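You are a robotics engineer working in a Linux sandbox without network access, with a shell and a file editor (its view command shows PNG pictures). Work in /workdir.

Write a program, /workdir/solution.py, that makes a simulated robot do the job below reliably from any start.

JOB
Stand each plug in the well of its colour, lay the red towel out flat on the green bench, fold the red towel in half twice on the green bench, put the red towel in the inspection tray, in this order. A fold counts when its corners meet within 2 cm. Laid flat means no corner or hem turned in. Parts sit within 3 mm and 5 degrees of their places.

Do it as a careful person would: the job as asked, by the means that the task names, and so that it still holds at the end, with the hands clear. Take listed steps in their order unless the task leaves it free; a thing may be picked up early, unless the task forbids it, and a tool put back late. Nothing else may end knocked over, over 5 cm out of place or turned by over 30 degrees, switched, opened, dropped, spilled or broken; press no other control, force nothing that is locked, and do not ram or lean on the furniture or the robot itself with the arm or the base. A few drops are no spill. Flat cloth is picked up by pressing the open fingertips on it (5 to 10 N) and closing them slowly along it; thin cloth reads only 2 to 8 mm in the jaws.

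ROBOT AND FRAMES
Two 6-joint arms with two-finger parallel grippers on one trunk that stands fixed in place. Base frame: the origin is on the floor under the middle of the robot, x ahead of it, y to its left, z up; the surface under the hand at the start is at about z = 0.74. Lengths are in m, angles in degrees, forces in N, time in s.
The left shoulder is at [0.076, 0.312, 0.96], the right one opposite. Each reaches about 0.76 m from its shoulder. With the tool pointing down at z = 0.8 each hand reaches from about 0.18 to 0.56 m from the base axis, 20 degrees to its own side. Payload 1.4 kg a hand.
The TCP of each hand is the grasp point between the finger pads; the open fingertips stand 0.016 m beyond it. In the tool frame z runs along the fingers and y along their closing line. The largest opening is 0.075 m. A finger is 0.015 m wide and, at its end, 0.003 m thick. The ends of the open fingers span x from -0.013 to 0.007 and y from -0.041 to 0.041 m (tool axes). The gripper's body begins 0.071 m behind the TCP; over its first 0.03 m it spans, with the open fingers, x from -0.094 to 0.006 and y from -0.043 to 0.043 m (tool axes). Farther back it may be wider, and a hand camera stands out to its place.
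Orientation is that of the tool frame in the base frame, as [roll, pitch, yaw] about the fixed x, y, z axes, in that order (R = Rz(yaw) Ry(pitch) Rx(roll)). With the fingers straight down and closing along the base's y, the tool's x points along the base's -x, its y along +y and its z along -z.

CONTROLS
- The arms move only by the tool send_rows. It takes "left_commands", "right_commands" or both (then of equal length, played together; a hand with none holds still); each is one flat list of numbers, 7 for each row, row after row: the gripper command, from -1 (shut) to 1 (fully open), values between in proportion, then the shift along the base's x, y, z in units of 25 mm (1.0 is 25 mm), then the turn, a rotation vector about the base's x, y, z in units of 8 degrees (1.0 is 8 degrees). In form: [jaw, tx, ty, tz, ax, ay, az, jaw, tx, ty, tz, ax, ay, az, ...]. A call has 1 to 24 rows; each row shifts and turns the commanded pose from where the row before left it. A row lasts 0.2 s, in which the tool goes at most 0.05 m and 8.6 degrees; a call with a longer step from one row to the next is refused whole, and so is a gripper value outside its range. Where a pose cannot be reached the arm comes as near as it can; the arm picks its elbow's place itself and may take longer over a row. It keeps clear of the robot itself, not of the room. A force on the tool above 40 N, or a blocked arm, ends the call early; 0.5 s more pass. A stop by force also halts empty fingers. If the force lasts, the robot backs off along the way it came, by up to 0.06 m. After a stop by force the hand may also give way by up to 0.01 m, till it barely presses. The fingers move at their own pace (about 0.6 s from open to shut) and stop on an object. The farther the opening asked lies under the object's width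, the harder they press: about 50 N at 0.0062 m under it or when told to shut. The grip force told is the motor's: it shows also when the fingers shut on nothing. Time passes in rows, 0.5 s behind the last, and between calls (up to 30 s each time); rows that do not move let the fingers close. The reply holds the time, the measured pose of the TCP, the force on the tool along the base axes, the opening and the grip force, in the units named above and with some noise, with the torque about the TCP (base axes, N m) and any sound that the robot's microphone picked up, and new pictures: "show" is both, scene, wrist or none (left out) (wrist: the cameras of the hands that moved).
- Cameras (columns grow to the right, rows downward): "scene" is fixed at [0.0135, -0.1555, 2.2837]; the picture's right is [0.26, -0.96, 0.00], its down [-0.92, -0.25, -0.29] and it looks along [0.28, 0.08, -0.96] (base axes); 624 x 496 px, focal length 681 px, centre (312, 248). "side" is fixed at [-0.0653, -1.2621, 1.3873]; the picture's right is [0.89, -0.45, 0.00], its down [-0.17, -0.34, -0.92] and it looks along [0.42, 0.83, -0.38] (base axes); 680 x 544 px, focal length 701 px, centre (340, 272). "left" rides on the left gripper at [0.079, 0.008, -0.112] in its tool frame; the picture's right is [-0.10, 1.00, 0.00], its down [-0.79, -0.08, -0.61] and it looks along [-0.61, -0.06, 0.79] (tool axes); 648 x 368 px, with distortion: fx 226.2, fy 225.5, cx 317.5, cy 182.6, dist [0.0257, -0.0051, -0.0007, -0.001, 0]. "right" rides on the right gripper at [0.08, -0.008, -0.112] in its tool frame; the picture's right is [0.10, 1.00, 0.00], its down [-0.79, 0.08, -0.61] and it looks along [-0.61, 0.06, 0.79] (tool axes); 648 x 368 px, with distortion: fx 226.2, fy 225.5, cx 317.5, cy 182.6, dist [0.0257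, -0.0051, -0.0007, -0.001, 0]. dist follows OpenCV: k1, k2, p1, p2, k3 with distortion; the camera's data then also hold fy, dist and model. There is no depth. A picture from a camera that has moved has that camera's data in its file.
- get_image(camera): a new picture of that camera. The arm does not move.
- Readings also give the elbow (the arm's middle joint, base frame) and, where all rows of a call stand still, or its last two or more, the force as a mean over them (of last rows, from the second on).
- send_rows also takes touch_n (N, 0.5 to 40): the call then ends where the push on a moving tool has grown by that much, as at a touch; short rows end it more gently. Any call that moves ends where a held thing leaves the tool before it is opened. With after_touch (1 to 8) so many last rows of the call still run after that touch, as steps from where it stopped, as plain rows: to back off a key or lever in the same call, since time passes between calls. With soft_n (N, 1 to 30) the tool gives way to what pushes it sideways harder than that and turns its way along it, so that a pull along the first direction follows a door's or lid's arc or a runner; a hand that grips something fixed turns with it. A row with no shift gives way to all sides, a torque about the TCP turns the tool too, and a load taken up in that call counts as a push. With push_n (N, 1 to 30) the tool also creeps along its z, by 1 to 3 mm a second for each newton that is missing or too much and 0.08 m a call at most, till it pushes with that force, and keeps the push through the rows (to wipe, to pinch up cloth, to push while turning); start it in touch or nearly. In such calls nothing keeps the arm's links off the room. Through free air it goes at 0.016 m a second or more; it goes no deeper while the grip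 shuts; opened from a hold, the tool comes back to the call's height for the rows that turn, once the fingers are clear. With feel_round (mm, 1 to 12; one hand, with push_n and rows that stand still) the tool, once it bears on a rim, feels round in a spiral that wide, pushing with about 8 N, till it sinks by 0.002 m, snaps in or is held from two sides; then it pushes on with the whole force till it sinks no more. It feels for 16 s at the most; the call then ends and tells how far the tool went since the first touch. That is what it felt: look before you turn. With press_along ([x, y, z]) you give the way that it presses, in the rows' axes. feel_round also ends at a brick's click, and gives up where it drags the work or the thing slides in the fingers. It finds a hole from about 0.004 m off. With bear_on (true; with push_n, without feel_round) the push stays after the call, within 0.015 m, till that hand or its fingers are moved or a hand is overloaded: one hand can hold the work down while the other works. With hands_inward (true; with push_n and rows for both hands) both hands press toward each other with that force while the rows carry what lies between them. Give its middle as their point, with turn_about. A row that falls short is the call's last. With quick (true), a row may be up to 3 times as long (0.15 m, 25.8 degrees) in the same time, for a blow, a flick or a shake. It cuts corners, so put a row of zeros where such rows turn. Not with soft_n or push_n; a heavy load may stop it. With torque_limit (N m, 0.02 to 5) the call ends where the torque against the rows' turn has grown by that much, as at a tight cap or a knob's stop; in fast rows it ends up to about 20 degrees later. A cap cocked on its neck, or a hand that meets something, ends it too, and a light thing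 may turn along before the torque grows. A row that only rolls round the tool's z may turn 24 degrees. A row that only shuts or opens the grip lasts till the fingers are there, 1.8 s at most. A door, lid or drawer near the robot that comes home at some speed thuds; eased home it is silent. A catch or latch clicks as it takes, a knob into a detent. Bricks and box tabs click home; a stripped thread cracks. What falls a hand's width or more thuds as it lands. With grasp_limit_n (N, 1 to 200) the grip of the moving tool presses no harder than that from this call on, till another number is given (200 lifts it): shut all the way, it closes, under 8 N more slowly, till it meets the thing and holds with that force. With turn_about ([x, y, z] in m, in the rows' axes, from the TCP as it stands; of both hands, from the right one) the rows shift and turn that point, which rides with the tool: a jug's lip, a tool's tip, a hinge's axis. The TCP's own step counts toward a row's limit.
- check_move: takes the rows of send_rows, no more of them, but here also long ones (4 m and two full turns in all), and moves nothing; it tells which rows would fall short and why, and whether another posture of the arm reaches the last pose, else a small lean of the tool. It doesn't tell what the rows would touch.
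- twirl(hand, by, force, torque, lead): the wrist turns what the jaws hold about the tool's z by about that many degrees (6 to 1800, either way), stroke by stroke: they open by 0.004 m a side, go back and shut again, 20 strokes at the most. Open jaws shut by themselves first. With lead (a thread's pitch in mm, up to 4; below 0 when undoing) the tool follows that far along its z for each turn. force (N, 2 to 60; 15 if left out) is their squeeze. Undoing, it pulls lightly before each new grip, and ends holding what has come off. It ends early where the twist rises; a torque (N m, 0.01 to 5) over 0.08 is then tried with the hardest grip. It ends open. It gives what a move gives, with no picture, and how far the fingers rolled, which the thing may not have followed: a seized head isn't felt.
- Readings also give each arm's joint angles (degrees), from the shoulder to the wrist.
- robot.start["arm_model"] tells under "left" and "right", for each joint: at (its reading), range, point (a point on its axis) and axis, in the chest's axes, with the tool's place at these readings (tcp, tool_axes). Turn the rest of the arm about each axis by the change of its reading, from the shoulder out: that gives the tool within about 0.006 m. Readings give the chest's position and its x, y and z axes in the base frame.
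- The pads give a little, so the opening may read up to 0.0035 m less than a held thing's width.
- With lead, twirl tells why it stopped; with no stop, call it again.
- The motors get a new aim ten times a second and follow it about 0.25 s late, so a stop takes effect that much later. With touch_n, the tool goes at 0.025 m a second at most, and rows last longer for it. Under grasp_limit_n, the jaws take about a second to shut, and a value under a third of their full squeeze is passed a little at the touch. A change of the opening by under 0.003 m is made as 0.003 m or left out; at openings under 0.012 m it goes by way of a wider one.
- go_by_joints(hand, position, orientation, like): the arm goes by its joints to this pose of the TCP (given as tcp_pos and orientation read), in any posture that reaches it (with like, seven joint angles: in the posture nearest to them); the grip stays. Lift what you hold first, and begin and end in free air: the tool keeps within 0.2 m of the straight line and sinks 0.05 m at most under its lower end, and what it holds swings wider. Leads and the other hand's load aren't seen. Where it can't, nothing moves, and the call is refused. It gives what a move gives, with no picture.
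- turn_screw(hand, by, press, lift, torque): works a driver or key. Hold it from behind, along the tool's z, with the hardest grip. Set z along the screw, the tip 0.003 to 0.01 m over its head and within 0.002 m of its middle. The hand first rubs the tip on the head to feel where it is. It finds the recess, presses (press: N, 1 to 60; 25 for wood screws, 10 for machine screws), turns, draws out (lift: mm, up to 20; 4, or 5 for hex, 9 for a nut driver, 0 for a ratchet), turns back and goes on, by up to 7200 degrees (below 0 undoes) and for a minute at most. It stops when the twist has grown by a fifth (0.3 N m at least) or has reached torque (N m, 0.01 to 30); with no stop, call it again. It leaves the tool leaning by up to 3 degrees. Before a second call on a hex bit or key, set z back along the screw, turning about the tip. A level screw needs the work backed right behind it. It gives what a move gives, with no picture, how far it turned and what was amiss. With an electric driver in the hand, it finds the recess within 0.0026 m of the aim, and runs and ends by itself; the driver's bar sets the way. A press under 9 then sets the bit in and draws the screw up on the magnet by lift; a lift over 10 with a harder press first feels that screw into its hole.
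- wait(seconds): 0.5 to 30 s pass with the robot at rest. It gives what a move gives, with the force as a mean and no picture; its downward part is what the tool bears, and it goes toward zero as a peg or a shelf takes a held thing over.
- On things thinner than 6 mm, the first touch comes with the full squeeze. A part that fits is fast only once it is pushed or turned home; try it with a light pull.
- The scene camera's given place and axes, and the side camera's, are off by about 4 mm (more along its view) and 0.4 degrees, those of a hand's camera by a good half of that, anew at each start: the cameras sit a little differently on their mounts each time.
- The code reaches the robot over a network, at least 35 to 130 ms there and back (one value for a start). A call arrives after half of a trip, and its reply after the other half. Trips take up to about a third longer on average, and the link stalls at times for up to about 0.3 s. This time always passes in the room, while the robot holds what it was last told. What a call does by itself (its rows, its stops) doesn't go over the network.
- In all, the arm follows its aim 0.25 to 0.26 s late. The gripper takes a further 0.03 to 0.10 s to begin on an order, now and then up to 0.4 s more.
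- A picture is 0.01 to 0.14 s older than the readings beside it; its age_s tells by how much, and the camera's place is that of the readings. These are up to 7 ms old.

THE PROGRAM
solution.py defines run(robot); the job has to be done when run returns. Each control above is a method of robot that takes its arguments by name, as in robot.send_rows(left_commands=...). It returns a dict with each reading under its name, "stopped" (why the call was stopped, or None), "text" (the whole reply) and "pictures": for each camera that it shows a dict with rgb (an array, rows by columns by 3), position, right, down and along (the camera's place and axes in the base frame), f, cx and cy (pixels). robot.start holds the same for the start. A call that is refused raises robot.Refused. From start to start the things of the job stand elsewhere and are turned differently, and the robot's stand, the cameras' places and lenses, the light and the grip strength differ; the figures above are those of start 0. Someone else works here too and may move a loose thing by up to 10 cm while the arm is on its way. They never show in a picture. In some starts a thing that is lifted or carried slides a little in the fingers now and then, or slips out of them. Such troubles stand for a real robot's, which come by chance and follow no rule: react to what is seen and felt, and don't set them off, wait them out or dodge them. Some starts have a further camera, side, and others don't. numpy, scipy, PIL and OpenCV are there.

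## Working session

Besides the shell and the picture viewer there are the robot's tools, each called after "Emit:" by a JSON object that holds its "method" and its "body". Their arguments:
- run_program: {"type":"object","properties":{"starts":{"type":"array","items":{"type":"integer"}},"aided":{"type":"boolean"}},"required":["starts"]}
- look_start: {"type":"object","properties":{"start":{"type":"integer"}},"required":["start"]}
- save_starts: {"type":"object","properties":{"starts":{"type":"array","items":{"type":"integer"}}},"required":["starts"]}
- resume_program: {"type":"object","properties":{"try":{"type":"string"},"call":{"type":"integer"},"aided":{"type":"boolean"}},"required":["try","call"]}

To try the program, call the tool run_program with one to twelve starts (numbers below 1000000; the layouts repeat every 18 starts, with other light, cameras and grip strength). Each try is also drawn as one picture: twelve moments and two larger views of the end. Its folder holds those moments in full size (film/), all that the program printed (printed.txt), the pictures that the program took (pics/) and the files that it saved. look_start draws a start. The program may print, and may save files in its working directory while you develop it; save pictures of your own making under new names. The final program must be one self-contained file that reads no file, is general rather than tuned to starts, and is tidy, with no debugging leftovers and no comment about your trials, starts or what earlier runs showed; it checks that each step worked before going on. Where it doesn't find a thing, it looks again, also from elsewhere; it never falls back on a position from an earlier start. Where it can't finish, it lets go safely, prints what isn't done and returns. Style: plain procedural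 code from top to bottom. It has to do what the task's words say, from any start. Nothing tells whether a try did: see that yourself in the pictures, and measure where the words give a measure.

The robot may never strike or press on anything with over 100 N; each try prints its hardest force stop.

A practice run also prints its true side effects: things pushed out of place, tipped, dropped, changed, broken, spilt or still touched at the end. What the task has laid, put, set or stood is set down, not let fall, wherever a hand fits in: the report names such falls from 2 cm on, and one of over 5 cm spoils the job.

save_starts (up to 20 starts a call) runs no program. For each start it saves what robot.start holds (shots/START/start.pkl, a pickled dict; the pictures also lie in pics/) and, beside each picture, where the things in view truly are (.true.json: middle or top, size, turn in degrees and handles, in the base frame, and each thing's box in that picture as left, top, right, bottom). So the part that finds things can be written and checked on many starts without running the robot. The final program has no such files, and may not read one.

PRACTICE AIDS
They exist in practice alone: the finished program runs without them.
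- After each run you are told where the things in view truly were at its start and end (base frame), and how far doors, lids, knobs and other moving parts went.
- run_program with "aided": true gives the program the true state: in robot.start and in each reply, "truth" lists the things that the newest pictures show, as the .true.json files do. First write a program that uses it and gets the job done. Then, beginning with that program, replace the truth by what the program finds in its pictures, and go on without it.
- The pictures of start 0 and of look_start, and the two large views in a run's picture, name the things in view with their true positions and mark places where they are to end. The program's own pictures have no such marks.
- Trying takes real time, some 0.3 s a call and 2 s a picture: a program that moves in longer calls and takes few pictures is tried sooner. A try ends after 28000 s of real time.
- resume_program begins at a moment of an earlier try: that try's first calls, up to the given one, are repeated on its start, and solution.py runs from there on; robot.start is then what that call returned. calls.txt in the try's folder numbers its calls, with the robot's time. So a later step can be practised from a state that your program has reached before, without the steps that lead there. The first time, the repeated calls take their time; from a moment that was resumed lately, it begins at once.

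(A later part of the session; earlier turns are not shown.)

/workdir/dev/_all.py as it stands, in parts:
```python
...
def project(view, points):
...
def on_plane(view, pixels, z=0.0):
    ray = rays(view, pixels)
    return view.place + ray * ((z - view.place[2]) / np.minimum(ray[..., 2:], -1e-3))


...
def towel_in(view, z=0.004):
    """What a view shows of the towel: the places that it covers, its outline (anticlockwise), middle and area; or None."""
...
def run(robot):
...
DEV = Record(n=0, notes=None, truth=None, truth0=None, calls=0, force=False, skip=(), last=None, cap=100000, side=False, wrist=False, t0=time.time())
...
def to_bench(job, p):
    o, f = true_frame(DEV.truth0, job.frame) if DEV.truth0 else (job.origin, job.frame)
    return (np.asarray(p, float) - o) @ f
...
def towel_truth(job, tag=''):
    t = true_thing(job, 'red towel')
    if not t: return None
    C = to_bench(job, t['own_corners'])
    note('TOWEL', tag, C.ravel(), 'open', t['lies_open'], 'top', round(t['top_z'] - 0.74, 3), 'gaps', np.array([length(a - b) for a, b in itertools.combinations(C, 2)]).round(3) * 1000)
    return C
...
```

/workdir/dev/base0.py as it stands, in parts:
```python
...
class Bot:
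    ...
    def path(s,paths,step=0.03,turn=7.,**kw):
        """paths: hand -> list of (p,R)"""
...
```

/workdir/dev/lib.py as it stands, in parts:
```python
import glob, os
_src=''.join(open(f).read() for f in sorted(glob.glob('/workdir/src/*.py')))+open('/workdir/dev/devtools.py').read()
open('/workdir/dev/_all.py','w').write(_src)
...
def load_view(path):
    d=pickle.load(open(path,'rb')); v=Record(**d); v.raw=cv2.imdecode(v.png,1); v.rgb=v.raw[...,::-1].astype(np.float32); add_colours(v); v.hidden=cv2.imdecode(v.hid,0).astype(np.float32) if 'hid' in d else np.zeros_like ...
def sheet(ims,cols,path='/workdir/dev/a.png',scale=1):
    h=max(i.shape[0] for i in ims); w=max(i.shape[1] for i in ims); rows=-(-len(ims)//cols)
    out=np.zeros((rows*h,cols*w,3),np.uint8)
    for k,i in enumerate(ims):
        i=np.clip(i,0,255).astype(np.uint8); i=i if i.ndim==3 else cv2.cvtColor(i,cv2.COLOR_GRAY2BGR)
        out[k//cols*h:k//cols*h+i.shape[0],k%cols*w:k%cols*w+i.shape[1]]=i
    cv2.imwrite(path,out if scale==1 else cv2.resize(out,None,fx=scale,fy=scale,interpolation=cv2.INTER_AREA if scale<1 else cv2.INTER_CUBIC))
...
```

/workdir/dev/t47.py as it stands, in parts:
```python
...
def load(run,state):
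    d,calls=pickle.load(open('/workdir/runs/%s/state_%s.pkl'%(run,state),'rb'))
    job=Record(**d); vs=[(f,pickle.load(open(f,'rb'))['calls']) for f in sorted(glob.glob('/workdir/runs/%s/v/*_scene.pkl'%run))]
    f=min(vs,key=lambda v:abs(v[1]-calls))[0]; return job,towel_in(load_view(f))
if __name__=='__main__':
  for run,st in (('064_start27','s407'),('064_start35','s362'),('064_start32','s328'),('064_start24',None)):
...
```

```bash
cd /workdir && for s in 72 74 78 88 89; do echo "== $s"; grep -E "VARIANT|CHECKPOINT (fold|turn|draw|end)|TOWEL (look|pleat|carried)|pinched|FOLD|SHAPE|strok|STROKE|IN TRAY|AGAIN|SLIPPED" runs/112_start$s/notes.txt | awk '/CHECKPOINT fold_again/{p=1} p||/VARIANT/{print} /AGAIN/{exit}' | cut -c1-190 | sed 's/  */ /g'; done; for s in 72 73 74 77 78 79 81 85 86 88 89; do grep -B3 -A1 -E "CHECKPOINT (turn_half|fold_again)" runs/112_start$s/notes.txt | grep "TOWEL look" | head -2 | sed -E 's/.*gaps/'$s'/' | tr '\n' ' '; echo; done
```

```text
== 72
[0] VARIANT {'lift': 0.05, 'pull': 0.008, 'inset': 0.028, 'push': 8.0, 'shift': -0.001, 'start': 0.1, 'aside': 0.02, 'stroke': 0.055, 'upright': 0.0}
[242] CHECKPOINT fold_again call 242 clock 421.4
[242] SHAPE 1 0.489 [172.662 174.019 346.687 353.842] 7.6182
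[242] FOLD 1 (np.float64(8.913857012011071), [(array([-0.149, 0.137, 0. ]), -88, 30), (array([-0.144, 0.006, 0. ]), 92, 38)])
[255] pinched left [-0.147 0.134 0.018] F [0.9, 0.4, 7.4] w 0.0022 25.9 [-0.146 0.125 0.005]
[256] TOWEL pleat [ 0.036 -0.001 0.001 -0.317 -0.01 0.001 -0.319 -0.012 0.008 0.033 -0.003 0.002] open 0.48 top 0.022 gaps [353. 355. 4. 8. 350. 352.]
[262] pinched right [-0.137 0.01 0.017] F [-1.2, -1.5, 10.8] w 0.0029 27.4 [-0.138 0.02 0.005]
[263] TOWEL pleat [ 0.025 0.017 0.001 -0.293 -0.013 0.001 -0.295 -0.016 0.008 0.022 0.015 0.002] open 0.43 top 0.061 gaps [319. 322. 4. 8. 316. 319.]
[264] pinched right [-0.134 0.012 0.017] F [1.9, -0.5, 9.7] w 0.0421 0.1 [-0.134 0.022 0.005]
[273] pinched right [-0.14 0.021 0.017] F [1.4, -0.6, 8.8] w 0.0031 26.9 [-0.14 0.031 0.005]
[274] TOWEL pleat [ 0.021 0.02 0.001 -0.293 -0.001 0.001 -0.294 -0.004 0.008 0.016 0.02 0.003] open 0.4 top 0.084 gaps [315. 316. 5. 8. 310. 311.]
[277] TOWEL carried [ 0.048 -0.01 0.021 0.044 -0.012 0.018 0.026 -0.013 0.025 0.087 -0.01 0.033] open 0.09 top 0.197 gaps [ 5. 23. 41. 19. 46. 62.]
[280] TOWEL carried [-0.064 -0.013 0.001 -0.082 0.007 0.001 -0.082 -0.013 0.001 -0.072 -0.01 0.005] open 0.24 top 0.042 gaps [27. 18. 9. 20. 20. 11.]
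[282] STROKE [-0.13 0.001 0.004] 0.06 70.0418 4.0
[290] stroke left [-0.131 -0.002 0.02 ] F [-1.0, 1.6, 6.8] w 0.004 0.2 [-0.131 -0.002 0.004]
[291] stroked left [-0.091 -0.002 0.02 ] F [-7.2, 2.1, 4.3] w 0.004 0.3 [-0.091 -0.003 0.004]
[300] TOWEL look [-0.062 -0.016 0.001 -0.08 0.004 0.001 -0.08 -0.016 0.001 -0.069 -0.014 0.004] open 0.24 top 0.043 gaps [27. 18. 8. 20. 21. 12.]
[301] CHECKPOINT draw_into_tray call 301 clock 524.6
[301] SHAPE 2 0.227 [146.59 160.417 185.214 187.905] 14.3428
[301] AGAIN
== 74
[0] VARIANT {'lift': 0.06, 'pull': 0.012, 'inset': 0.02, 'push': 8.0, 'shift': -0.001, 'start': 0.1, 'aside': 0.02, 'stroke': 0.055, 'upright': 200}
[238] CHECKPOINT fold_again call 238 clock 449.4
[238] SHAPE 1 0.501 [173.913 174.461 356.04 356.263] 7.1389
[238] FOLD 1 (np.float64(13.604432468857777), [(array([-0.146, 0.209, 0. ]), -89, 46), (array([-0.142, 0.068, 0. ]), 91, 12)])
[251] pinched left [-0.142 0.207 0.015] F [-3.1, 0.6, 8.4] w 0.0035 23.8 [-0.141 0.195 0.005]
[252] TOWEL pleat [-0.314 0.056 0.001 -0.317 0.057 0.001 0.039 0.055 0.003 0.037 0.055 0.001] open 0.49 top 0.021 gaps [ 3. 353. 351. 356. 354. 3.]
[260] pinched right [-0.141 0.072 0.018] F [0.6, 1.0, 8.0] w 0.0105 23.2 [-0.141 0.076 0.003]
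[261] TOWEL pleat [-0.29 0.056 0.001 -0.293 0.056 0.002 0.009 0.059 0.003 0.014 0.065 0.001] open 0.43 top 0.063 gaps [ 3. 299. 304. 302. 307. 8.]
[262] pinched right [-0.137 0.073 0.018] F [-1.1, -1.5, 8.5] w 0.0425 0.2 [-0.137 0.076 0.003]
[271] pinched right [-0.141 0.082 0.018] F [0.9, 1.4, 10.4] w 0.0075 29.8 [-0.142 0.086 0.002]
[272] TOWEL pleat [-0.278 0.066 0.001 -0.274 0.064 0.001 0.009 0.079 0.003 0.016 0.087 0.001] open 0.38 top 0.093 gaps [ 4. 287. 295. 283. 291. 11.]
[273] pinched right [-0.14 0.083 0.018] F [1.6, 2.4, 10.6] w 0.042 0.1 [-0.14 0.086 0.002]
[282] pinched right [-0.142 0.084 0.041] F [0.5, 0.5, -0.3] w 0.0372 0.0 [-0.142 0.087 0.025]
[283] TOWEL pleat [-0.291 0.083 0.001 -0.288 0.08 0.001 0.014 0.103 0.003 0.019 0.112 0.001] open 0.37 top 0.113 gaps [ 4. 306. 311. 303. 309. 10.]
[284] pinched right [-0.143 0.084 0.041] F [-1.7, -0.8, 1.4] w 0.0423 0.0 [-0.143 0.087 0.025]
[290] TOWEL look [-0.291 0.083 0.001 -0.288 0.08 0.001 0.014 0.104 0.003 0.019 0.112 0.001] open 0.39 top 0.068 gaps [ 4. 306. 311. 303. 309. 10.]
[291] CHECKPOINT fold_again call 291 clock 523.9
[291] AGAIN
== 78
[0] VARIANT {'lift': 0.06, 'pull': 0.012, 'inset': 0.02, 'push': 8.0, 'shift': -0.001, 'start': 0.1, 'aside': 0.02, 'stroke': 0.055, 'upright': 200}
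[272] CHECKPOINT fold_again call 272 clock 490.2
[272] SHAPE 1 0.491 [171.543 173.424 351.651 355.227] 10.5903
[272] FOLD 1 (np.float64(12.881238189515328), [(array([-0.12 , 0.157, 0. ]), -88, 46), (array([-0.114, 0.018, 0. ]), 92, 12)])
[283] pinched left [-0.115 0.153 0.017] F [-1.3, 1.0, 10.3] w 0.0033 27.5 [-0.115 0.141 0.006]
[284] TOWEL pleat [ 0.066 0.014 0.001 0.061 0.01 0.017 -0.289 0.005 0.002 -0.288 0.006 0.001] open 0.48 top 0.02 gaps [ 17. 355. 354. 350. 349. 2.]
[292] pinched right [-0.112 0.022 0.019] F [0.3, 0.3, 11.6] w 0.0102 25.0 [-0.112 0.026 0.003]
[293] TOWEL pleat [ 0.044 0.028 0.001 0.039 0.024 0.017 -0.263 0. 0.001 -0.264 0.002 0.001] open 0.42 top 0.062 gaps [ 17. 308. 309. 303. 304. 2.]
[294] pinched right [-0.111 0.022 0.018] F [0.9, 0.5, 11.1] w 0.0426 0.0 [-0.111 0.026 0.003]
[301] pinched right [-0.113 0.031 0.018] F [0.0, 0.3, 11.7] w 0.0039 28.7 [-0.113 0.035 0.003]
[302] TOWEL pleat [ 0.034 0.041 0.001 0.022 0.035 0.016 -0.247 0.009 0.001 -0.249 0.01 0.001] open 0.36 top 0.093 gaps [ 20. 283. 285. 271. 273. 2.]
[305] TOWEL carried [0.109 0.005 0.035 0.129 0.02 0.063 0.098 0.003 0.059 0.114 0.005 0.058] open 0.08 top 0.216 gaps [38. 26. 24. 36. 22. 16.]
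[308] TOWEL carried [-0.028 -0.02 0.001 -0.058 -0.018 0.007 -0.054 0.008 0.001 -0.048 0.003 0.002] open 0.23 top 0.043 gaps [31. 38. 30. 27. 24. 8.]
[310] STROKE [-0.075 0.007 0.004] 0.0592 50.0869 16.0
[313] AGAIN
== 88
[0] VARIANT {'lift': 0.07, 'pull': 0.015, 'inset': 0.026, 'push': 8.0, 'shift': -0.001, 'start': 0.1, 'aside': 0.02, 'stroke': 0.055, 'upright': 0.0}
[235] CHECKPOINT fold_again call 235 clock 428.0
[235] SHAPE 1 0.498 [173.959 174.053 353.937 354.165] 5.9176
[235] FOLD 1 (np.float64(8.929088508340595), [(array([-0.148, 0.161, 0. ]), -90, 30), (array([-0.148, 0.027, 0. ]), 90, 38)])
[248] pinched left [-0.144 0.159 0.017] F [-3.1, 2.2, 8.1] w 0.0035 26.1 [-0.144 0.151 0.004]
[249] TOWEL pleat [ 0.032 0.013 0.002 -0.319 0.014 0.004 -0.322 0.01 0.008 0.032 0.01 0.003] open 0.49 top 0.018 gaps [351. 354. 3. 6. 351. 354.]
[257] pinched right [-0.143 0.032 0.018] F [0.7, -1.3, 8.6] w 0.0055 26.5 [-0.143 0.042 0.006]
[258] TOWEL pleat [ 0.005 0.028 0.001 -0.286 0.021 0.004 -0.289 0.016 0.008 0.004 0.026 0.002] open 0.39 top 0.077 gaps [291. 294. 2. 7. 290. 293.]
[259] pinched right [-0.14 0.032 0.018] F [0.9, -0.9, 10.2] w 0.0413 0.0 [-0.14 0.043 0.006]
[268] pinched right [-0.145 0.042 0.017] F [-0.6, -0.3, 9.0] w 0.004 25.3 [-0.145 0.053 0.005]
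[269] TOWEL pleat [-0.006 0.044 0.001 -0.276 0.036 0.004 -0.278 0.032 0.008 -0.013 0.04 0.006] open 0.33 top 0.103 gaps [270. 272. 9. 6. 263. 265.]
[272] TOWEL carried [ 0.047 -0.001 0.038 0.028 -0.007 0.053 0.01 -0.008 0.047 0.055 -0.004 0.058] open 0.08 top 0.207 gaps [25. 39. 22. 19. 28. 46.]
[275] TOWEL carried [-0.137 0.001 0.003 -0.159 0.002 0.001 -0.162 -0.001 0.001 -0.155 -0.002 0.009] open 0.2 top 0.047 gaps [22. 25. 19. 4. 10. 11.]
[277] STROKE [-0.175 0.029 0.004] 0.0598 68.1997 8.0
[282] stroke left [-0.178 0.025 0.019] F [0.1, 0.9, 7.1] w 0.004 0.2 [-0.176 0.023 0.004]
[283] stroked left [-0.132 0.024 0.019] F [-4.5, 1.8, 2.3] w 0.0043 0.2 [-0.13 0.023 0.003]
[292] TOWEL look [-0.13 0.003 0.001 -0.151 0.002 0.001 -0.155 0. 0.001 -0.15 -0.003 0.008] open 0.22 top 0.043 gaps [21. 25. 22. 4. 9. 9.]
[293] CHECKPOINT draw_into_tray call 293 clock 539.6
[293] SHAPE 2 0.206 [135.895 156.447 167.285 188.784] 11.1718
[293] AGAIN
== 89
[0] VARIANT {'lift': 0.06, 'pull': 0.012, 'inset': 0.02, 'push': 8.0, 'shift': -0.001, 'start': 0.1, 'aside': 0.02, 'stroke': 0.055, 'upright': 200}
[264] CHECKPOINT fold_again call 264 clock 461.9
[264] SHAPE 1 0.494 [172.573 172.863 353.206 354.864] 6.066
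[264] FOLD 1 (np.float64(27.172401845470155), [(array([-0.161, 0.2 , 0. ]), -74, 46), (array([-0.123, 0.067, 0. ]), 106, 12)])
[276] pinched left [-0.156 0.198 0.015] F [-1.9, 0.8, 10.0] w 0.0034 27.8 [-0.153 0.187 0.005]
[277] TOWEL pleat [ 0.05 0.097 0.001 -0.289 0.008 0.001 -0.289 0.008 0.002 0.055 0.095 0.01 ] open 0.49 top 0.02 gaps [350. 350. 10. 1. 355. 355.]
[285] pinched right [-0.127 0.068 0.017] F [2.8, 1.6, 9.8] w 0.0117 23.5 [-0.128 0.071 0.002]
[286] TOWEL pleat [ 0.026 0.114 0.001 -0.268 0.011 0.001 -0.268 0.011 0.002 0.027 0.109 0.012] open 0.44 top 0.058 gaps [312. 312. 12. 1. 311. 311.]
[287] pinched right [-0.124 0.068 0.017] F [3.6, 1.0, 11.0] w 0.0421 0.0 [-0.125 0.071 0.002]
[296] pinched right [-0.125 0.079 0.017] F [2.8, 1.8, 11.1] w 0.0086 25.5 [-0.126 0.083 0.002]
[297] TOWEL pleat [ 0.018 0.123 0.001 -0.255 0.031 0.001 -0.255 0.031 0.003 0.019 0.117 0.012] open 0.38 top 0.092 gaps [288. 288. 13. 2. 287. 287.]
[298] pinched right [-0.121 0.081 0.017] F [-1.5, -1.1, 8.4] w 0.0425 0.0 [-0.121 0.084 0.002]
[307] pinched right [-0.128 0.089 0.017] F [0.7, 1.0, 9.7] w 0.0088 23.1 [-0.129 0.092 0.002]
[308] TOWEL pleat [-0.001 0.131 0.001 -0.242 0.038 0.001 -0.242 0.038 0.003 -0.003 0.124 0.011] open 0.32 top 0.112 gaps [258. 258. 12. 2. 254. 254.]
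[309] pinched right [-0.125 0.092 0.018] F [-2.7, -2.4, 8.4] w 0.0427 0.1 [-0.125 0.095 0.002]
[315] TOWEL look [ 0.011 0.154 0.001 -0.255 0.041 0.001 -0.256 0.041 0.002 0.011 0.147 0.012] open 0.37 top 0.036 gaps [289. 290. 13. 1. 287. 287.]
[316] CHECKPOINT fold_again call 316 clock 540.7
[316] AGAIN
72 [354. 356.   4.   8. 350. 352.] 72 [354. 356.   3.   9. 351. 353.] 
73 [353. 352.   4.   9. 350. 349.] 73 [354. 355.   4.   7. 351. 352.] 
74 [  4. 353. 351. 357. 355.   3.] 74 [  4. 353. 351. 357. 355.   3.] 
77 [  4. 354. 351. 356. 353.   7.] 77 [  3. 355. 353. 356. 354.   7.] 
78 [ 17. 354. 354. 351. 351.   3.] 78 [ 17. 356. 355. 353. 352.   2.] 
79 [346. 345.  11.   7. 338. 337.] 79 [347. 344.  11.   6. 339. 337.] 
81 [354. 355.   9.   8. 351. 352.] 81 [355. 356.  10.   8. 352. 353.] 
85 [355. 357.  11.   3. 351. 353.] 85 [356. 358.  11.   3. 353. 355.] 
86 [  4. 353. 347. 356. 350.   7.] 86 [  4. 350. 345. 353. 348.   6.] 
88 [353. 356.   3.   8. 353. 356.] 88 [354. 356.   3.   7. 354. 356.] 
89 [351. 352.  11.   2. 355. 356.] 89 [351. 351.  10.   1. 354. 354.] 
```

```bash
cd /workdir && cat > dev/u7.py <<'E'
import sys; sys.path.insert(0,'/workdir/dev')
from lib import *
import re
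def crop(run,call,centre=None,half=0.13,size=300):
    vs=[(f,pickle.load(open(f,'rb'))['calls']) for f in sorted(glob.glob('/workdir/runs/%s/v/*_scene.pkl'%run))]
    f=min(vs,key=lambda v:abs(v[1]-call))[0]; v=load_view(f); t=towel_in(v); c=t.middle
    s=np.linspace(half,-half,size); P=np.stack([c[0]+s[:,None]+0*s,c[1]+s[None]+0*s[:,None],np.full((size,size),0.008)],-1)
    uv=project(v,P).astype(np.float32); im=cv2.remap(v.raw,uv[...,0],uv[...,1],cv2.INTER_CUBIC)
    im=np.clip(im*(150/np.median(im[size//2-20:size//2+20,size//2-20:size//2+20,2])),0,255).astype(np.uint8)
    tt=[x for x in v.truth if x['name']=='red towel']
    if tt:
        job=Record(frame=v.frame,origin=v.origin); DEV.truth0=v.truth0; C=to_bench(job,tt[-1]['own_corners'])
        for k,p in enumerate(C):
            q=on_plane(v,project(v,p)[None],0.008)[0]; cv2.circle(im,(int((c[1]+half-q[1])/2/half*size),int((c[0]+half-q[0])/2/half*size)),2,[(255,255,0),(0,255,255),(255,0,255),(255,255,255)][k],-1)
    cv2.putText(im,'%s %d'%(run[9:],v.calls),(3,14),0,0.5,(255,255,255),1); return im
if __name__=='__main__':
    ims=[]
    for a in sys.argv[2:]:
        r,c=a.split(':'); ims.append(crop(r if '_' in r else '112_start'+r,int(c)))
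    sheet(ims,int(sys.argv[1]))
E
python3 dev/u7.py 6 73:269 77:284 81:284 85:344 86:271 72:301 73:291 77:305 81:303 85:363 86:295 88:293 74:291 89:316 78:319 79:439
```

```text
(no output)
```

View /workdir/dev/a.png

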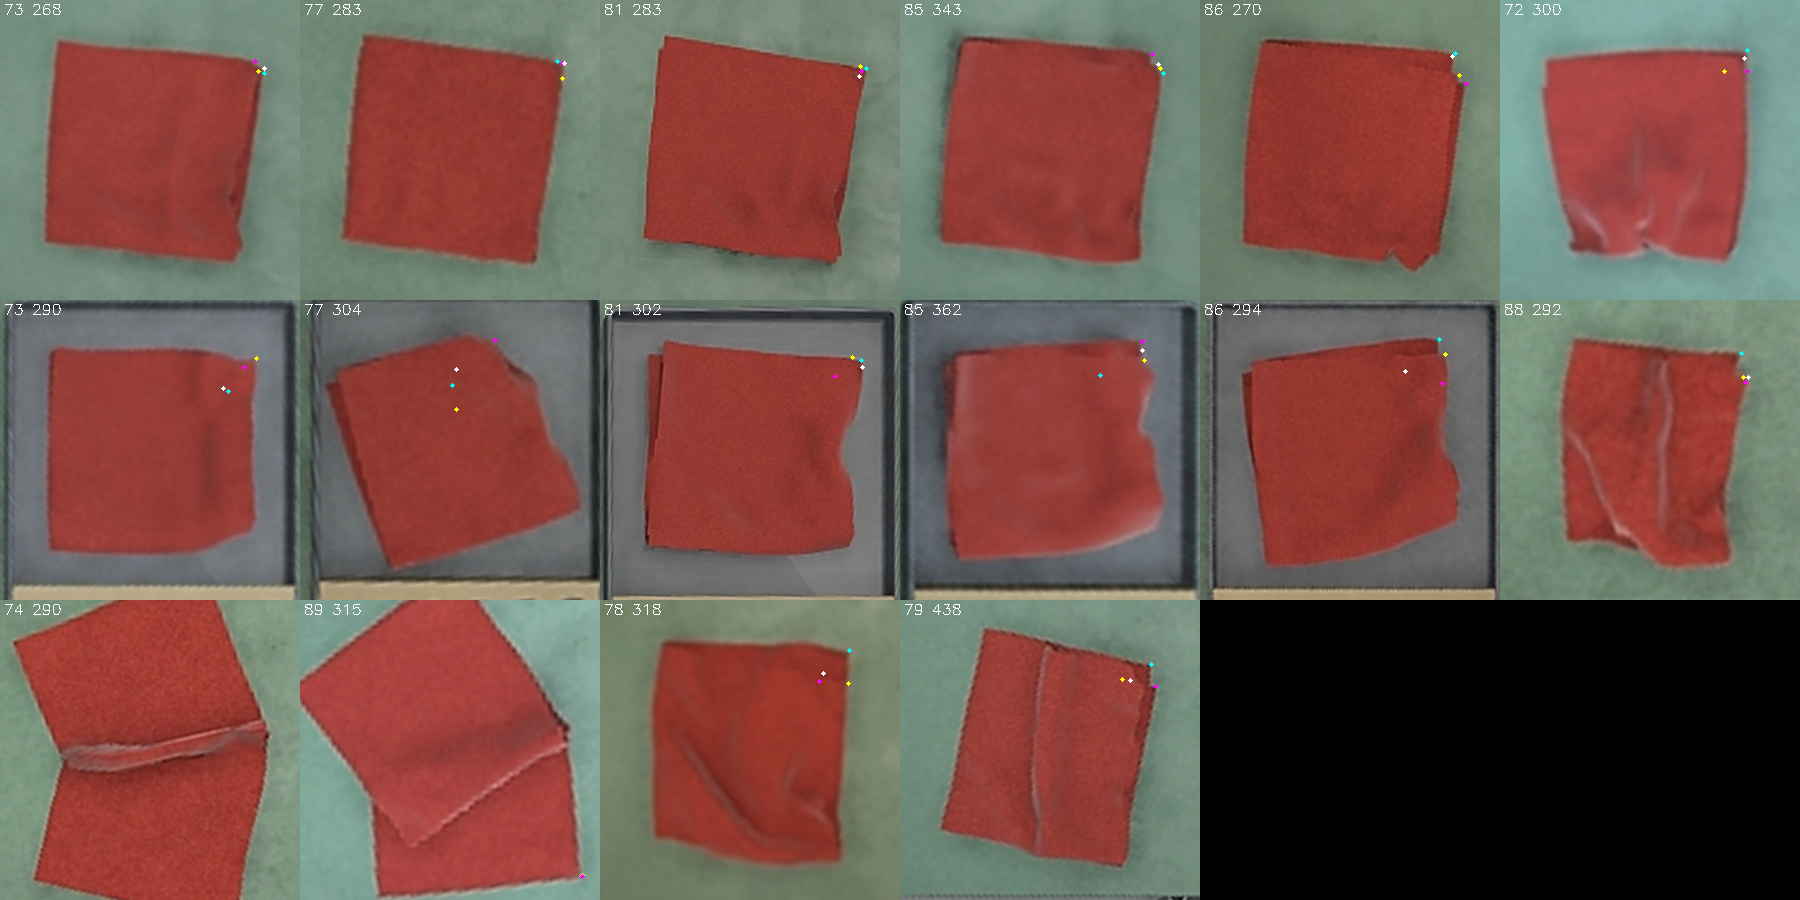

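```bash
cd /workdir && cp -r src dev/src_1740 && cat src/00_head.py; cat src/40_motion.py; cat dev/go.sh dev/q.sh dev/t25_body.py; grep -n "towel_home" src/*.py | cut -c1-160; sed -n '/CHECKPOINT s164/,/CHECKPOINT s312/p' runs/112_start75/notes.txt | grep -v view | cut -c1-180
```

```text
"""Stand six plugs in their wells, then flatten a towel, fold it twice and lay it in the tray.

All places are kept in the bench frame: origin in the middle of the bench top, x away from
the robot, y to its left, z up. Lengths are in m.
"""
import itertools
from types import SimpleNamespace as Record

import cv2
import numpy as np
from scipy import ndimage
from scipy.optimize import least_squares

EX, EY, EZ = np.eye(3)
HANDS = ("left", "right")

# The things of the job.
BENCH_Z = 0.74
BENCH_HALF = np.array([0.3497, 0.4593])
BENCH_BEVEL = 0.0012
RACK_TOP = 0.024
RACK_HALF = np.array([0.0385, 0.1203])
WELLS_MIDDLE = np.array([0.0078, 0.0019, 0.0])
WELL_PITCH = 0.040
WELL_FLOOR = 0.008
TRAY_FLOOR = 0.004
TRAY_AHEAD = 0.161
TRAY_HALF = 0.119
COLOURS = ("white", "yellow", "orange", "green", "blue", "black")
FOOT_RADIUS = {colour: 0.009 + 0.0015 * i for i, colour in enumerate(COLOURS)}
FOOT_TOP = 0.020
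PLUG_TOP = 0.056
PLUG_ROW = ([-0.012, -0.112, 0.0], [0.012, 0.112, WELL_FLOOR + PLUG_TOP])
HANDLE_RADIUS = 0.0072
LYING_HEIGHT = 0.0095
LYING_TILT = dict(zip(COLOURS, np.radians([93, 96, 97, 100, 100, 94])))
TOWEL_SIDE = 0.352

# The robot.
ARM_BASE = {"left": np.array([0.06, 0.3, 0.96]), "right": np.array([0.06, -0.3, 0.96])}
SHOULDER_OUT, UPPER_ARM, FOREARM, WRIST = 0.02, 0.264, 0.2523, 0.074
FOREARM_BEND = np.radians(13.76)
TCP_FROM_WRIST = np.array([0.044, 0.0, 0.1665])
JOINT_RANGE = np.radians([[-148, 148], [-88, 118], [22, 175], [-88, 88], [-88, 88], [-118, 118]])
SLAB = ([-0.10, -0.43, 0.797], [0.16, 0.43, 0.86])
POST = ([-0.14, -0.05, 0.0], [-0.02, 0.05, 2.0])
FULL_OPEN = 0.075
TIP = 0.016

# Handling the plugs.
GRIP_HEIGHT = 0.045
PLUG_OPENING = 0.030
CARRY_RISE = 0.09
RELAY_COST = 3.0
HOLDS = list(itertools.product(HANDS, (0, 12, 24, 36, 46, 54, 60, -15, -30, -42, -48)))
TOUCH = 12.0

# Handling the towel.
CLOTH_LEAST = 0.0007
LONGEST_HANG = 0.47
LIGHT_PUSH, FIRM_PUSH = 4.0, 8.0
FULL_SQUEEZE = 200
SLIDE_OPENING = 0.070
CORNER_MISSING = 0.011
SPAN_SHORT = 0.022

# The map of the bench: x down the rows, y along the columns.
CELL = 0.002
MAP_HALF = BENCH_HALF + 0.10


class Trouble(Exception):
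    """A step of the job could not be done."""


class Slipped(Exception):
    """A hand has lost what it held."""


# ---------------------------------------------------------------- moving

def finger_corners(opening, side):
    """Corners of a hull round one finger, in the tool frame."""
    levels = ((TIP, -0.010, 0.003), (-0.064, -0.094, 0.027))
    return np.array([[x, side * (opening / 2 + y), z] for z, back, thick in levels
                     for x in (back, 0.006) for y in (0.0, thick)])


def arm_balls(job, hand, q, opening=FULL_OPEN):
    """Middles and radii of balls that cover the hand and the arm, in the bench frame."""
    place, axes, (shoulder, elbow, wrist, cuff) = chain(hand, q)
    half = opening / 2
    tool = np.array([[-0.002, side * (half + 0.002), 0.008, 0.009] for side in (-1, 1)]
                    + [[-0.018, side * (half + 0.006), -0.022, 0.022] for side in (-1, 1)]
                    + [[x, side * (half + 0.010), -0.056, 0.020] for side in (-1, 1) for x in (-0.008, -0.044, -0.078)]
                    + [[-0.044, 0, -0.085, 0.056], [-0.044, 0, -0.140, 0.036], [0.030, 0, -0.125, 0.020],
                       [0.085, 0, -0.117, 0.028]])
    motor = cuff + 0.055 * unit(np.cross(cuff - wrist, np.cross(EZ, direction(q[0]))))
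    links = [motor, cuff, (cuff + wrist) / 2, *np.linspace(wrist, elbow, 6), *np.linspace(elbow, shoulder, 5)[1:]]
    middles = np.vstack([place + tool[:, :3] @ axes.T, links])
    return (middles - job.origin) @ job.frame, np.r_[tool[:, 3], 0.04, 0.045, 0.06, [0.045] * 5, 0.06, [0.045] * 4]


def arm_mask(job, view, hand):
    """The pixels of a view that an arm may cover."""
    mask = np.zeros(view.light.shape, np.uint8)
    for middle, radius in zip(*arm_balls(job, hand, read_joints(job, hand), job.reply[hand + "_grip_width"])):
        depth = (middle - view.place) @ view.axes[:, 2]
        if depth > 0.4 * length(middle - view.place):
            size = view.focal[0] * (1.15 * radius + 0.015) * length(middle - view.place) / depth ** 2
            cv2.circle(mask, tuple(np.round(project(view, middle)).astype(int).tolist()), int(size), 1, -1)
    return mask > 0


def stand_mask(job, view):
    """The pixels of a view that the slab under the arms covers."""
    return shape_mask(view, (np.array(list(itertools.product(*np.transpose(SLAB)))) - job.origin) @ job.frame)


def box_distance(points, low, high):
    return length(np.maximum(np.maximum(low - points, points - high), 0))


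def leaflet_distance(job, points):
    if job.leaflet is None:
        return np.ones(np.shape(points)[:-1])
    local = (points - job.leaflet.foot) @ job.leaflet.axes
    return box_distance(local, [0, -job.leaflet.half, -0.2], [0.3, job.leaflet.half, 0.315])


def fixed_distance(job, points):
    """Distance of points from the robot's own stand, from the leaflet and from the row of plugs once it is complete."""
    in_base = points @ job.frame.T + job.origin
    distances = [box_distance(in_base, *SLAB), box_distance(in_base, *POST), leaflet_distance(job, points)]
    if len(job.seated) == len(COLOURS):
        distances.append(box_distance((points - in_rack(job.rack, WELLS_MIDDLE)) @ rotation(EZ * job.rack[2]), *PLUG_ROW))
    return np.min(distances, 0)


def arm_gap(balls, others):
    return (length(balls[0][:, None] - others[0]) - balls[1][:, None] - others[1]).min()


def room(job, hand, q, opening=FULL_OPEN, other=None):
    """Least gap between this arm and the stand, the leaflet and the other arm."""
    middles, radii = arm_balls(job, hand, q, opening)
    gap = (fixed_distance(job, middles) - radii)[:-2].min()
    return gap if other is None else min(gap, arm_gap((middles, radii), other))


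def other_hand(hand):
    return HANDS[1 - HANDS.index(hand)]


def is_holding(job, hand):
    return job.arms[hand].least_width > 0


def other_balls(job, hand):
    return arm_balls(job, other_hand(hand), read_joints(job, other_hand(hand)))


def send(job, rows, **options):
    """Play rows (by hand) in calls of 24 at most, until one is stopped."""
    count = len(next(iter(rows.values())))
    show = options.pop("show", None)
    for first in range(0, count, 24):
        commands = {hand + "_commands": np.ravel(steps[first:first + 24]).tolist() for hand, steps in rows.items()}
        last = {"show": show} if show and first + 24 >= count else {}
        job.reply = job.robot.send_rows(**commands, **options, **last)
        for hand in HANDS:
            if job.reply[hand + "_grip_width"] < job.arms[hand].least_width:
                job.arms[hand].least_width = -1.0
                raise Slipped("it slipped out of the %s hand" % hand)
        if job.reply["stopped"]:
            return False
    return True


def jaw(job, hand):
    return float(np.clip(2 * job.arms[hand].opening / FULL_OPEN - 1, -1, 1))


def follow(job, paths, speed=0.15, rest=0, **options):
    """Lead hands through poses of the motors (base frame) in straight lines, in step with each other."""
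    rows = {hand: [] for hand in paths}
    here = {hand: read_pose(job.reply, hand) for hand in paths}
    for goals in zip(*paths.values()):
        goals = dict(zip(paths, goals))
        steps = {hand: np.r_[(goals[hand][0] - here[hand][0]) / 0.025,
                             np.degrees(rotation_vector(goals[hand][1] @ here[hand][1].T)) / 8] for hand in paths}
        count = max(1, *(int(np.ceil(max(length(step[:3]) / (8 * speed), length(step[3:]) / min(1.0, 8 * speed))))
                         for step in steps.values()))
        for hand in paths:
            rows[hand] += [[jaw(job, hand), *steps[hand] / count]] * count
        here = goals
    for hand in paths:
        rows[hand] += [[jaw(job, hand), 0, 0, 0, 0, 0, 0]] * rest
    return send(job, rows, **options)


def move(job, paths, **options):
    """Lead hands through true poses (bench frame) in straight lines."""
    return follow(job, {hand: [chain(hand, motor_joints(job, hand, np.asarray(place, float), axes))[:2]
                               for place, axes in path] for hand, path in paths.items()}, **options)


def shift(job, hand, by, **options):
    place, axes = read_pose(job.reply, hand)
    return follow(job, {hand: [(place + job.frame @ by, axes)]}, **options)


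def set_jaws(job, hands, opening, rows=1, **options):
    """Open or shut the jaws of one hand or of several, over so many rows."""
    steps = {}
    for hand in [hands] if isinstance(hands, str) else hands:
        before = 2 * job.reply[hand + "_grip_width"] / FULL_OPEN - 1
        job.arms[hand].opening, job.arms[hand].least_width = opening, -1.0
        steps[hand] = [[value, 0, 0, 0, 0, 0, 0] for value in np.linspace(min(before, 1), jaw(job, hand), rows + 1)[1:]]
    return send(job, steps, **options)


def joint_path(job, hand, goal, height):
    """Joint angles from here to the goal with the fingertips at least so high, clear of everything; or None."""
    here, other = read_joints(job, hand), other_balls(job, hand)
    opening = job.reply[hand + "_grip_width"]

    def raised(q, by):
        place, axes, _ = chain(hand, q)
        return joints_for(hand, place + by * EZ, axes)

    def tip_height(q):
        return chain(hand, q)[0][2] - TIP - job.origin[2]

    wanted = min(0.015, room(job, hand, here, opening, other) - 0.003, room(job, hand, goal, opening, other) - 0.003)
    lowest = min(height, tip_height(here), tip_height(goal)) - 0.01
    folded = lambda q: np.r_[q[0], FOLDED[1:5], q[5]]
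    for stops in ([], [raised((here + goal) / 2, 0.05)], [raised(here, 0.06), raised(goal, 0.06)],
                  [raised(here, 0.14), raised(goal, 0.14)], [folded((here + goal) / 2)], [folded(here), folded(goal)]):
        stops = [here, *stops, goal]
        path = []
        for a, b in zip(stops, stops[1:]):
            turn = np.degrees(max(np.abs(b - a).max(), length(rotation_vector(chain(hand, b)[1] @ chain(hand, a)[1].T))))
            path += list(np.linspace(a, b, 2 + int(max(turn / 7.5, length(chain(hand, b)[0] - chain(hand, a)[0]) / 0.036)))[1:])
        if all(slack(q) > min(0, slack(here)) and tip_height(q) > lowest and room(job, hand, q, opening, other) > wanted
               for q in path):
            return path
    return None


def swing(job, hand, goal, height=0.10, beside=False, **options):
    """Go through free air to these joint angles. The other arm makes way, unless this one is to work beside it."""
    path = joint_path(job, hand, goal, height)
    tight = path is None or min(arm_gap(arm_balls(job, hand, q), other_balls(job, hand)) for q in path) < 0.05
    if tight and not beside and not is_holding(job, other_hand(hand)):
        park(job, other_hand(hand), away=True)
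        path = joint_path(job, hand, goal, height)
    if path is None:
        raise Trouble("the %s arm has no clear way" % hand)
    return follow(job, {hand: [chain(hand, q)[:2] for q in path]}, **{"speed": 0.22, **options})


def travel(job, hand, place, axes, height=0.10, beside=False, **options):
    """Go to a pose by way of free air: up, across and down."""
    here, held = pose(job, hand)
    if here[2] - TIP < height - 0.01:
        move(job, {hand: [(at_height(here, height + TIP), held)]})
    if place[2] - TIP >= height - 0.01:
        return swing(job, hand, motor_joints(job, hand, place, axes), height, beside, **options)
    swing(job, hand, motor_joints(job, hand, at_height(place, height + TIP), axes), height, beside)
    return move(job, {hand: [(place, axes)]}, **options)


FOLDED = np.radians([0, -28, 118, 82, 0, 0])


def covered_share(job, hand, q, points):
    """The share of these points that the arm would hide from the scene camera."""
    middles, radii = arm_balls(job, hand, q)
    sights = unit(points - job.scene.place)
    off = length(np.cross(sights[:, None], middles - job.scene.place))
    return np.mean(np.any(off < 1.15 * radii + 0.02, 1))


def park(job, hand, keep_in_view=None, away=False):
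    """Fold the arm out of the way of the other one, or out of the scene camera's sight of some points."""
    here = read_joints(job, hand)
    if keep_in_view is not None and covered_share(job, hand, here, keep_in_view) == 0:
        return
    outward = 1 if hand == "left" else -1
    choices = [np.r_[np.radians(turn) * outward, FOLDED[1:]] for turn in ([75] if away else range(-60, 136, 15))]
    cost = lambda q: abs(q[0] - here[0]) + (0 if away else 300 * covered_share(job, hand, q, keep_in_view))
    place, axes = pose(job, hand)
    if place[2] < 0.10:
        move(job, {hand: [(at_height(place, 0.11), axes)]})
    for q in sorted(choices, key=cost):
        if np.abs(q - here).max() < 0.05:
            return
        path = joint_path(job, hand, q, 0.10)
        if path is not None:
            follow(job, {hand: [chain(hand, step)[:2] for step in path]}, speed=0.22)
            return
#!/bin/bash
# go.sh body.py RUN STATE [CALL] [args]: build an experiment that resumes from that state
cd /workdir; body=$1; run=$2; st=$3; call=$4; shift 4
[ "$call" == "-" ] && call=$(python3 -c "
import re;print([l.split('call')[1].split()[0] for l in open('runs/$run/notes.txt') if 'CHECKPOINT $st ' in l][-1])")
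echo "$run $st $@" >> dev/resume.txt; echo $((call+1)) > dev/call${run##*start}.txt
cat dev/towel_exp.py dev/$body > dev/exp_now.py; dev/build.sh exp_now.py; echo resume $run call $call
#!/bin/bash
# q.sh arg1 arg2 ... : extra args for the next runs, one each
cd /workdir; printf '%s\n' "$@" > dev/queue.txt; r=$(ls runs | tail -1 | cut -c1-3); echo $((10#$r+1)) > dev/queue_first.txt
def run(robot):
    job,args=resume(robot)
    DEV.skip=['fold_once','turn_half']
    for a in args:
        if "=" in a: exec(a,globals())
    note('Z',vars(RIDGE))
    note('RESULT',fold_and_put_away(job))
src/75_slide.py:66:def towel_home(job):
src/75_slide.py:82:    home = towel_home(job) + (TOWEL_SIDE / 2 - 0.045) * EX, np.pi / 2 - heading(aside)
src/76_fold.py:122:    end = np.array([max(between_arms(job)[0] + 0.255, -0.29), towel_home(job)[1], 0.0])
src/76_fold.py:136:    plans = (plan_slide(job, points, middle, [(towel_home(job) + 0.008 * EX, square - turn)]) for turn in np.radians([90, 75, 60]))
[164] CHECKPOINT s164 call 164 clock 288.8
[164] FLAT 0.792 (array([ 32.35 ,  42.866, -71.968, -16.04 ]), array([ 44.548,  14.926,  12.218,   9.803,   9.745, -22.724]))
[164] COMB
[167]   wrong 0.0
[170]   wrong 0.0
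[174] slide 1.309 {'left': np.float64(0.0009028262905239753), 'right': np.float64(0.001935432389015071)}
[175] slid left [-0.311  0.147  0.019] F [2.4, -1.0, 7.7] w 0.0703 0.0 
[175] slid right [-0.307 -0.042  0.02 ] F [2.2, -0.1, 6.2] w 0.0697 0.7 
[187] slide 2.0944 {'left': np.float64(0.0015354024497081405), 'right': np.float64(0.002397067003236511)}
[189] slid left [-0.026  0.158  0.022] F [-3.7, 0.3, 5.5] w 0.0703 0.0 
[189] slid right [-0.032 -0.044  0.019] F [-4.6, -0.8, 3.6] w 0.0697 0.2 
[194]   find_rack 67 1.0863
[194] TOWEL look [-0.345  0.124  0.007 -0.303 -0.138  0.012  0.007 -0.136  0.009 -0.007  0.203  0.001] open 0.81 top 0.03 gaps [265. 438. 347. 310. 452. 339.]
[195] CHECKPOINT s195 call 195 clock 343.2
[195] FLAT 0.803 (array([ 28.644,  29.785, -57.445, -16.862]), array([ 35.254,  17.849,  14.615,  11.392,   7.204, -16.696]))
[195] COMB
[198]   wrong 0.0
[201]   wrong 0.0
[207] slide 1.0263 {'left': np.float64(0.0007854784856774627), 'right': np.float64(0.0006832600241874071)}
[208] slid left [-0.313  0.103  0.019] F [-0.1, 0.3, 5.0] w 0.0705 0.0 
[208] slid right [-0.311 -0.059  0.018] F [3.8, 0.4, 8.1] w 0.0695 0.1 
[222] slide 1.9897 {'left': np.float64(0.0016022696154448825), 'right': np.float64(0.003639712190285263)}
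[223] slid left [-0.026  0.162  0.024] F [2.4, -3.1, 6.1] w 0.0701 0.0 
[223] slid right [-0.054 -0.064  0.018] F [-9.7, -7.8, 9.6] w 0.0701 1.4 
[228]   find_rack 66 0.9144
[228] TOWEL look [-0.336  0.147  0.007 -0.303 -0.113  0.011 -0.008 -0.048  0.005  0.007  0.201  0.001] open 0.72 top 0.036 gaps [262. 382. 347. 302. 441. 249.]
[229] CHECKPOINT s229 call 229 clock 401.1
[229] FLAT 0.71 (array([ 18.866,  50.133, -72.203,  -4.76 ]), array([ 35.956,  23.601,  21.577,  19.899,   9.853, -20.445]))
[229] BY HEM
[232] corner moved [0.004 0.005 0.   ]
[239] pinched left [0.    0.178 0.017] F [-1.7, 1.3, 8.5] w 0.0023 16.7  [0.007 0.176 0.003]
[244] corner moved [-0.     0.012  0.   ]
[248] SLIPPED Trouble('the right hand cannot get to the towel')
[253]   find_rack 65 0.9162
[253] TOWEL look [-0.333  0.156  0.007 -0.304 -0.111  0.008 -0.009 -0.048  0.005  0.008  0.195  0.001] open 0.74 top 0.035 gaps [269. 383. 343. 302. 437. 244.]
[254] CHECKPOINT s254 call 254 clock 439.0
[254] FLAT 0.729 (array([ 43.182,  48.252, -70.915, -21.405]), array([ 41.737,  18.887,  18.689,  17.298,  13.469, -26.367]))
[254] BY HEM
[257] corner moved [0.005 0.003 0.   ]
[262] pinched left [-0.     0.173  0.017] F [-2.6, 1.8, 9.4] w 0.0025 26.5  [0.006 0.171 0.002]
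[267] corner moved [0.001 0.011 0.   ]
[271] SLIPPED Trouble('the right hand cannot get to the towel')
[276]   find_rack 66 0.9136
[276] TOWEL look [-0.326  0.166  0.007 -0.306 -0.108  0.005 -0.009 -0.048  0.005  0.012  0.194  0.001] open 0.75 top 0.033 gaps [275. 382. 339. 303. 439. 243.]
[277] CHECKPOINT s277 call 277 clock 476.1
[277] FLAT 0.737 (array([ 48.725,  48.053, -70.544, -32.005]), array([ 45.686,  16.785,  16.386,  15.416,  15.397, -29.026]))
[277] COMB
[280]   wrong 0.0
[283]   wrong 0.0
[290] slide 1.2566 {'left': np.float64(0.000512860375376803), 'right': np.float64(0.0004982140825075115)}
[291] slid left [-0.312  0.195  0.018] F [1.4, 0.7, 5.3] w 0.0703 0.0 
[291] slid right [-0.306  0.031  0.02 ] F [1.0, 0.0, 6.6] w 0.0697 0.3 
[292] STOP stopped in row 1 (left hand): the arm was blocked (arm near the other arm); the commanded pose is now the meas
[293] STOP stopped in row 5 (right hand): the arm was blocked; the commanded pose is now the measured one
[305] SLIPPED Trouble('the right hand cannot get to the towel')
[311]   find_rack 66 0.9794
[311] TOWEL look [-0.367  0.215 -0.023 -0.348 -0.061 -0.081 -0.116 -0.045  0.005 -0.047  0.143  0.001] open 0.63 top 0.038 gaps [283. 362. 329. 248. 373. 200.]
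[312] CHECKPOINT s312 call 312 clock 528.8
```

```bash
cd /workdir && sed -i 's/ims.append(crop(r if .* else .112_start.+r,int(c)))/ims.append(crop(r if "_" in r else "112_start"+r,int(c),half=float(os.environ.get("H",0.13))))/' dev/u7.py && H=0.27 python3 dev/u7.py 6 75:164 75:195 75:229 75:254 75:277 75:312 79:131 79:232 79:271 79:297 79:311 79:333 78:190 78:205 78:221 78:418 85:230 89:196 72:374 74:342 74:391 89:370 89:412 88:373; sed -n '/BY HEM/,/CHECKPOINT s254/p' runs/112_start75/notes.txt | head -14 | cut -c1-170; grep -E "^\[2(4[0-9]|5[0-1])\]|^24[0-9] |^ *24[0-9]" runs/112_start75/calls.txt | cut -c1-260
```

```text
[229] BY HEM
[232] view left agree 49 surprise 0.1 [ 0.024 -0.141 -0.004] [-0.054 -0.027 -0.048]
[232] corner moved [0.004 0.005 0.   ]
[239] pinched left [0.    0.178 0.017] F [-1.7, 1.3, 8.5] w 0.0023 16.7  [0.007 0.176 0.003]
[244] view right agree 31 surprise 0.2 [ 0.341  0.042 -0.1  ] [-0.018 -0.06  -0.063]
[244] corner moved [-0.     0.012  0.   ]
[248] SLIPPED Trouble('the right hand cannot get to the towel')
[253]   find_rack 65 0.9162
[253] TOWEL look [-0.333  0.156  0.007 -0.304 -0.111  0.008 -0.009 -0.048  0.005  0.008  0.195  0.001] open 0.74 top 0.035 gaps [269. 383. 343. 302. 437. 244.]
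[254] CHECKPOINT s254 call 254 clock 439.0
[254] BY HEM
[257] view left agree 50 surprise 0.1 [-0.073  0.119  0.208] [-0.051 -0.025 -0.004]
[257] corner moved [0.005 0.003 0.   ]
[262] pinched left [-0.     0.173  0.017] F [-2.6, 1.8, 9.4] w 0.0025 26.5  [0.006 0.171 0.002]
240 416.8 s send_rows
241 422.0 s send_rows
242 422.7 s send_rows
243 423.5 s send_rows
244 423.5 s get_image
245 424.3 s send_rows
246 425.1 s send_rows
247 425.8 s send_rows
248 426.6 s send_rows
249 427.7 s send_rows
```

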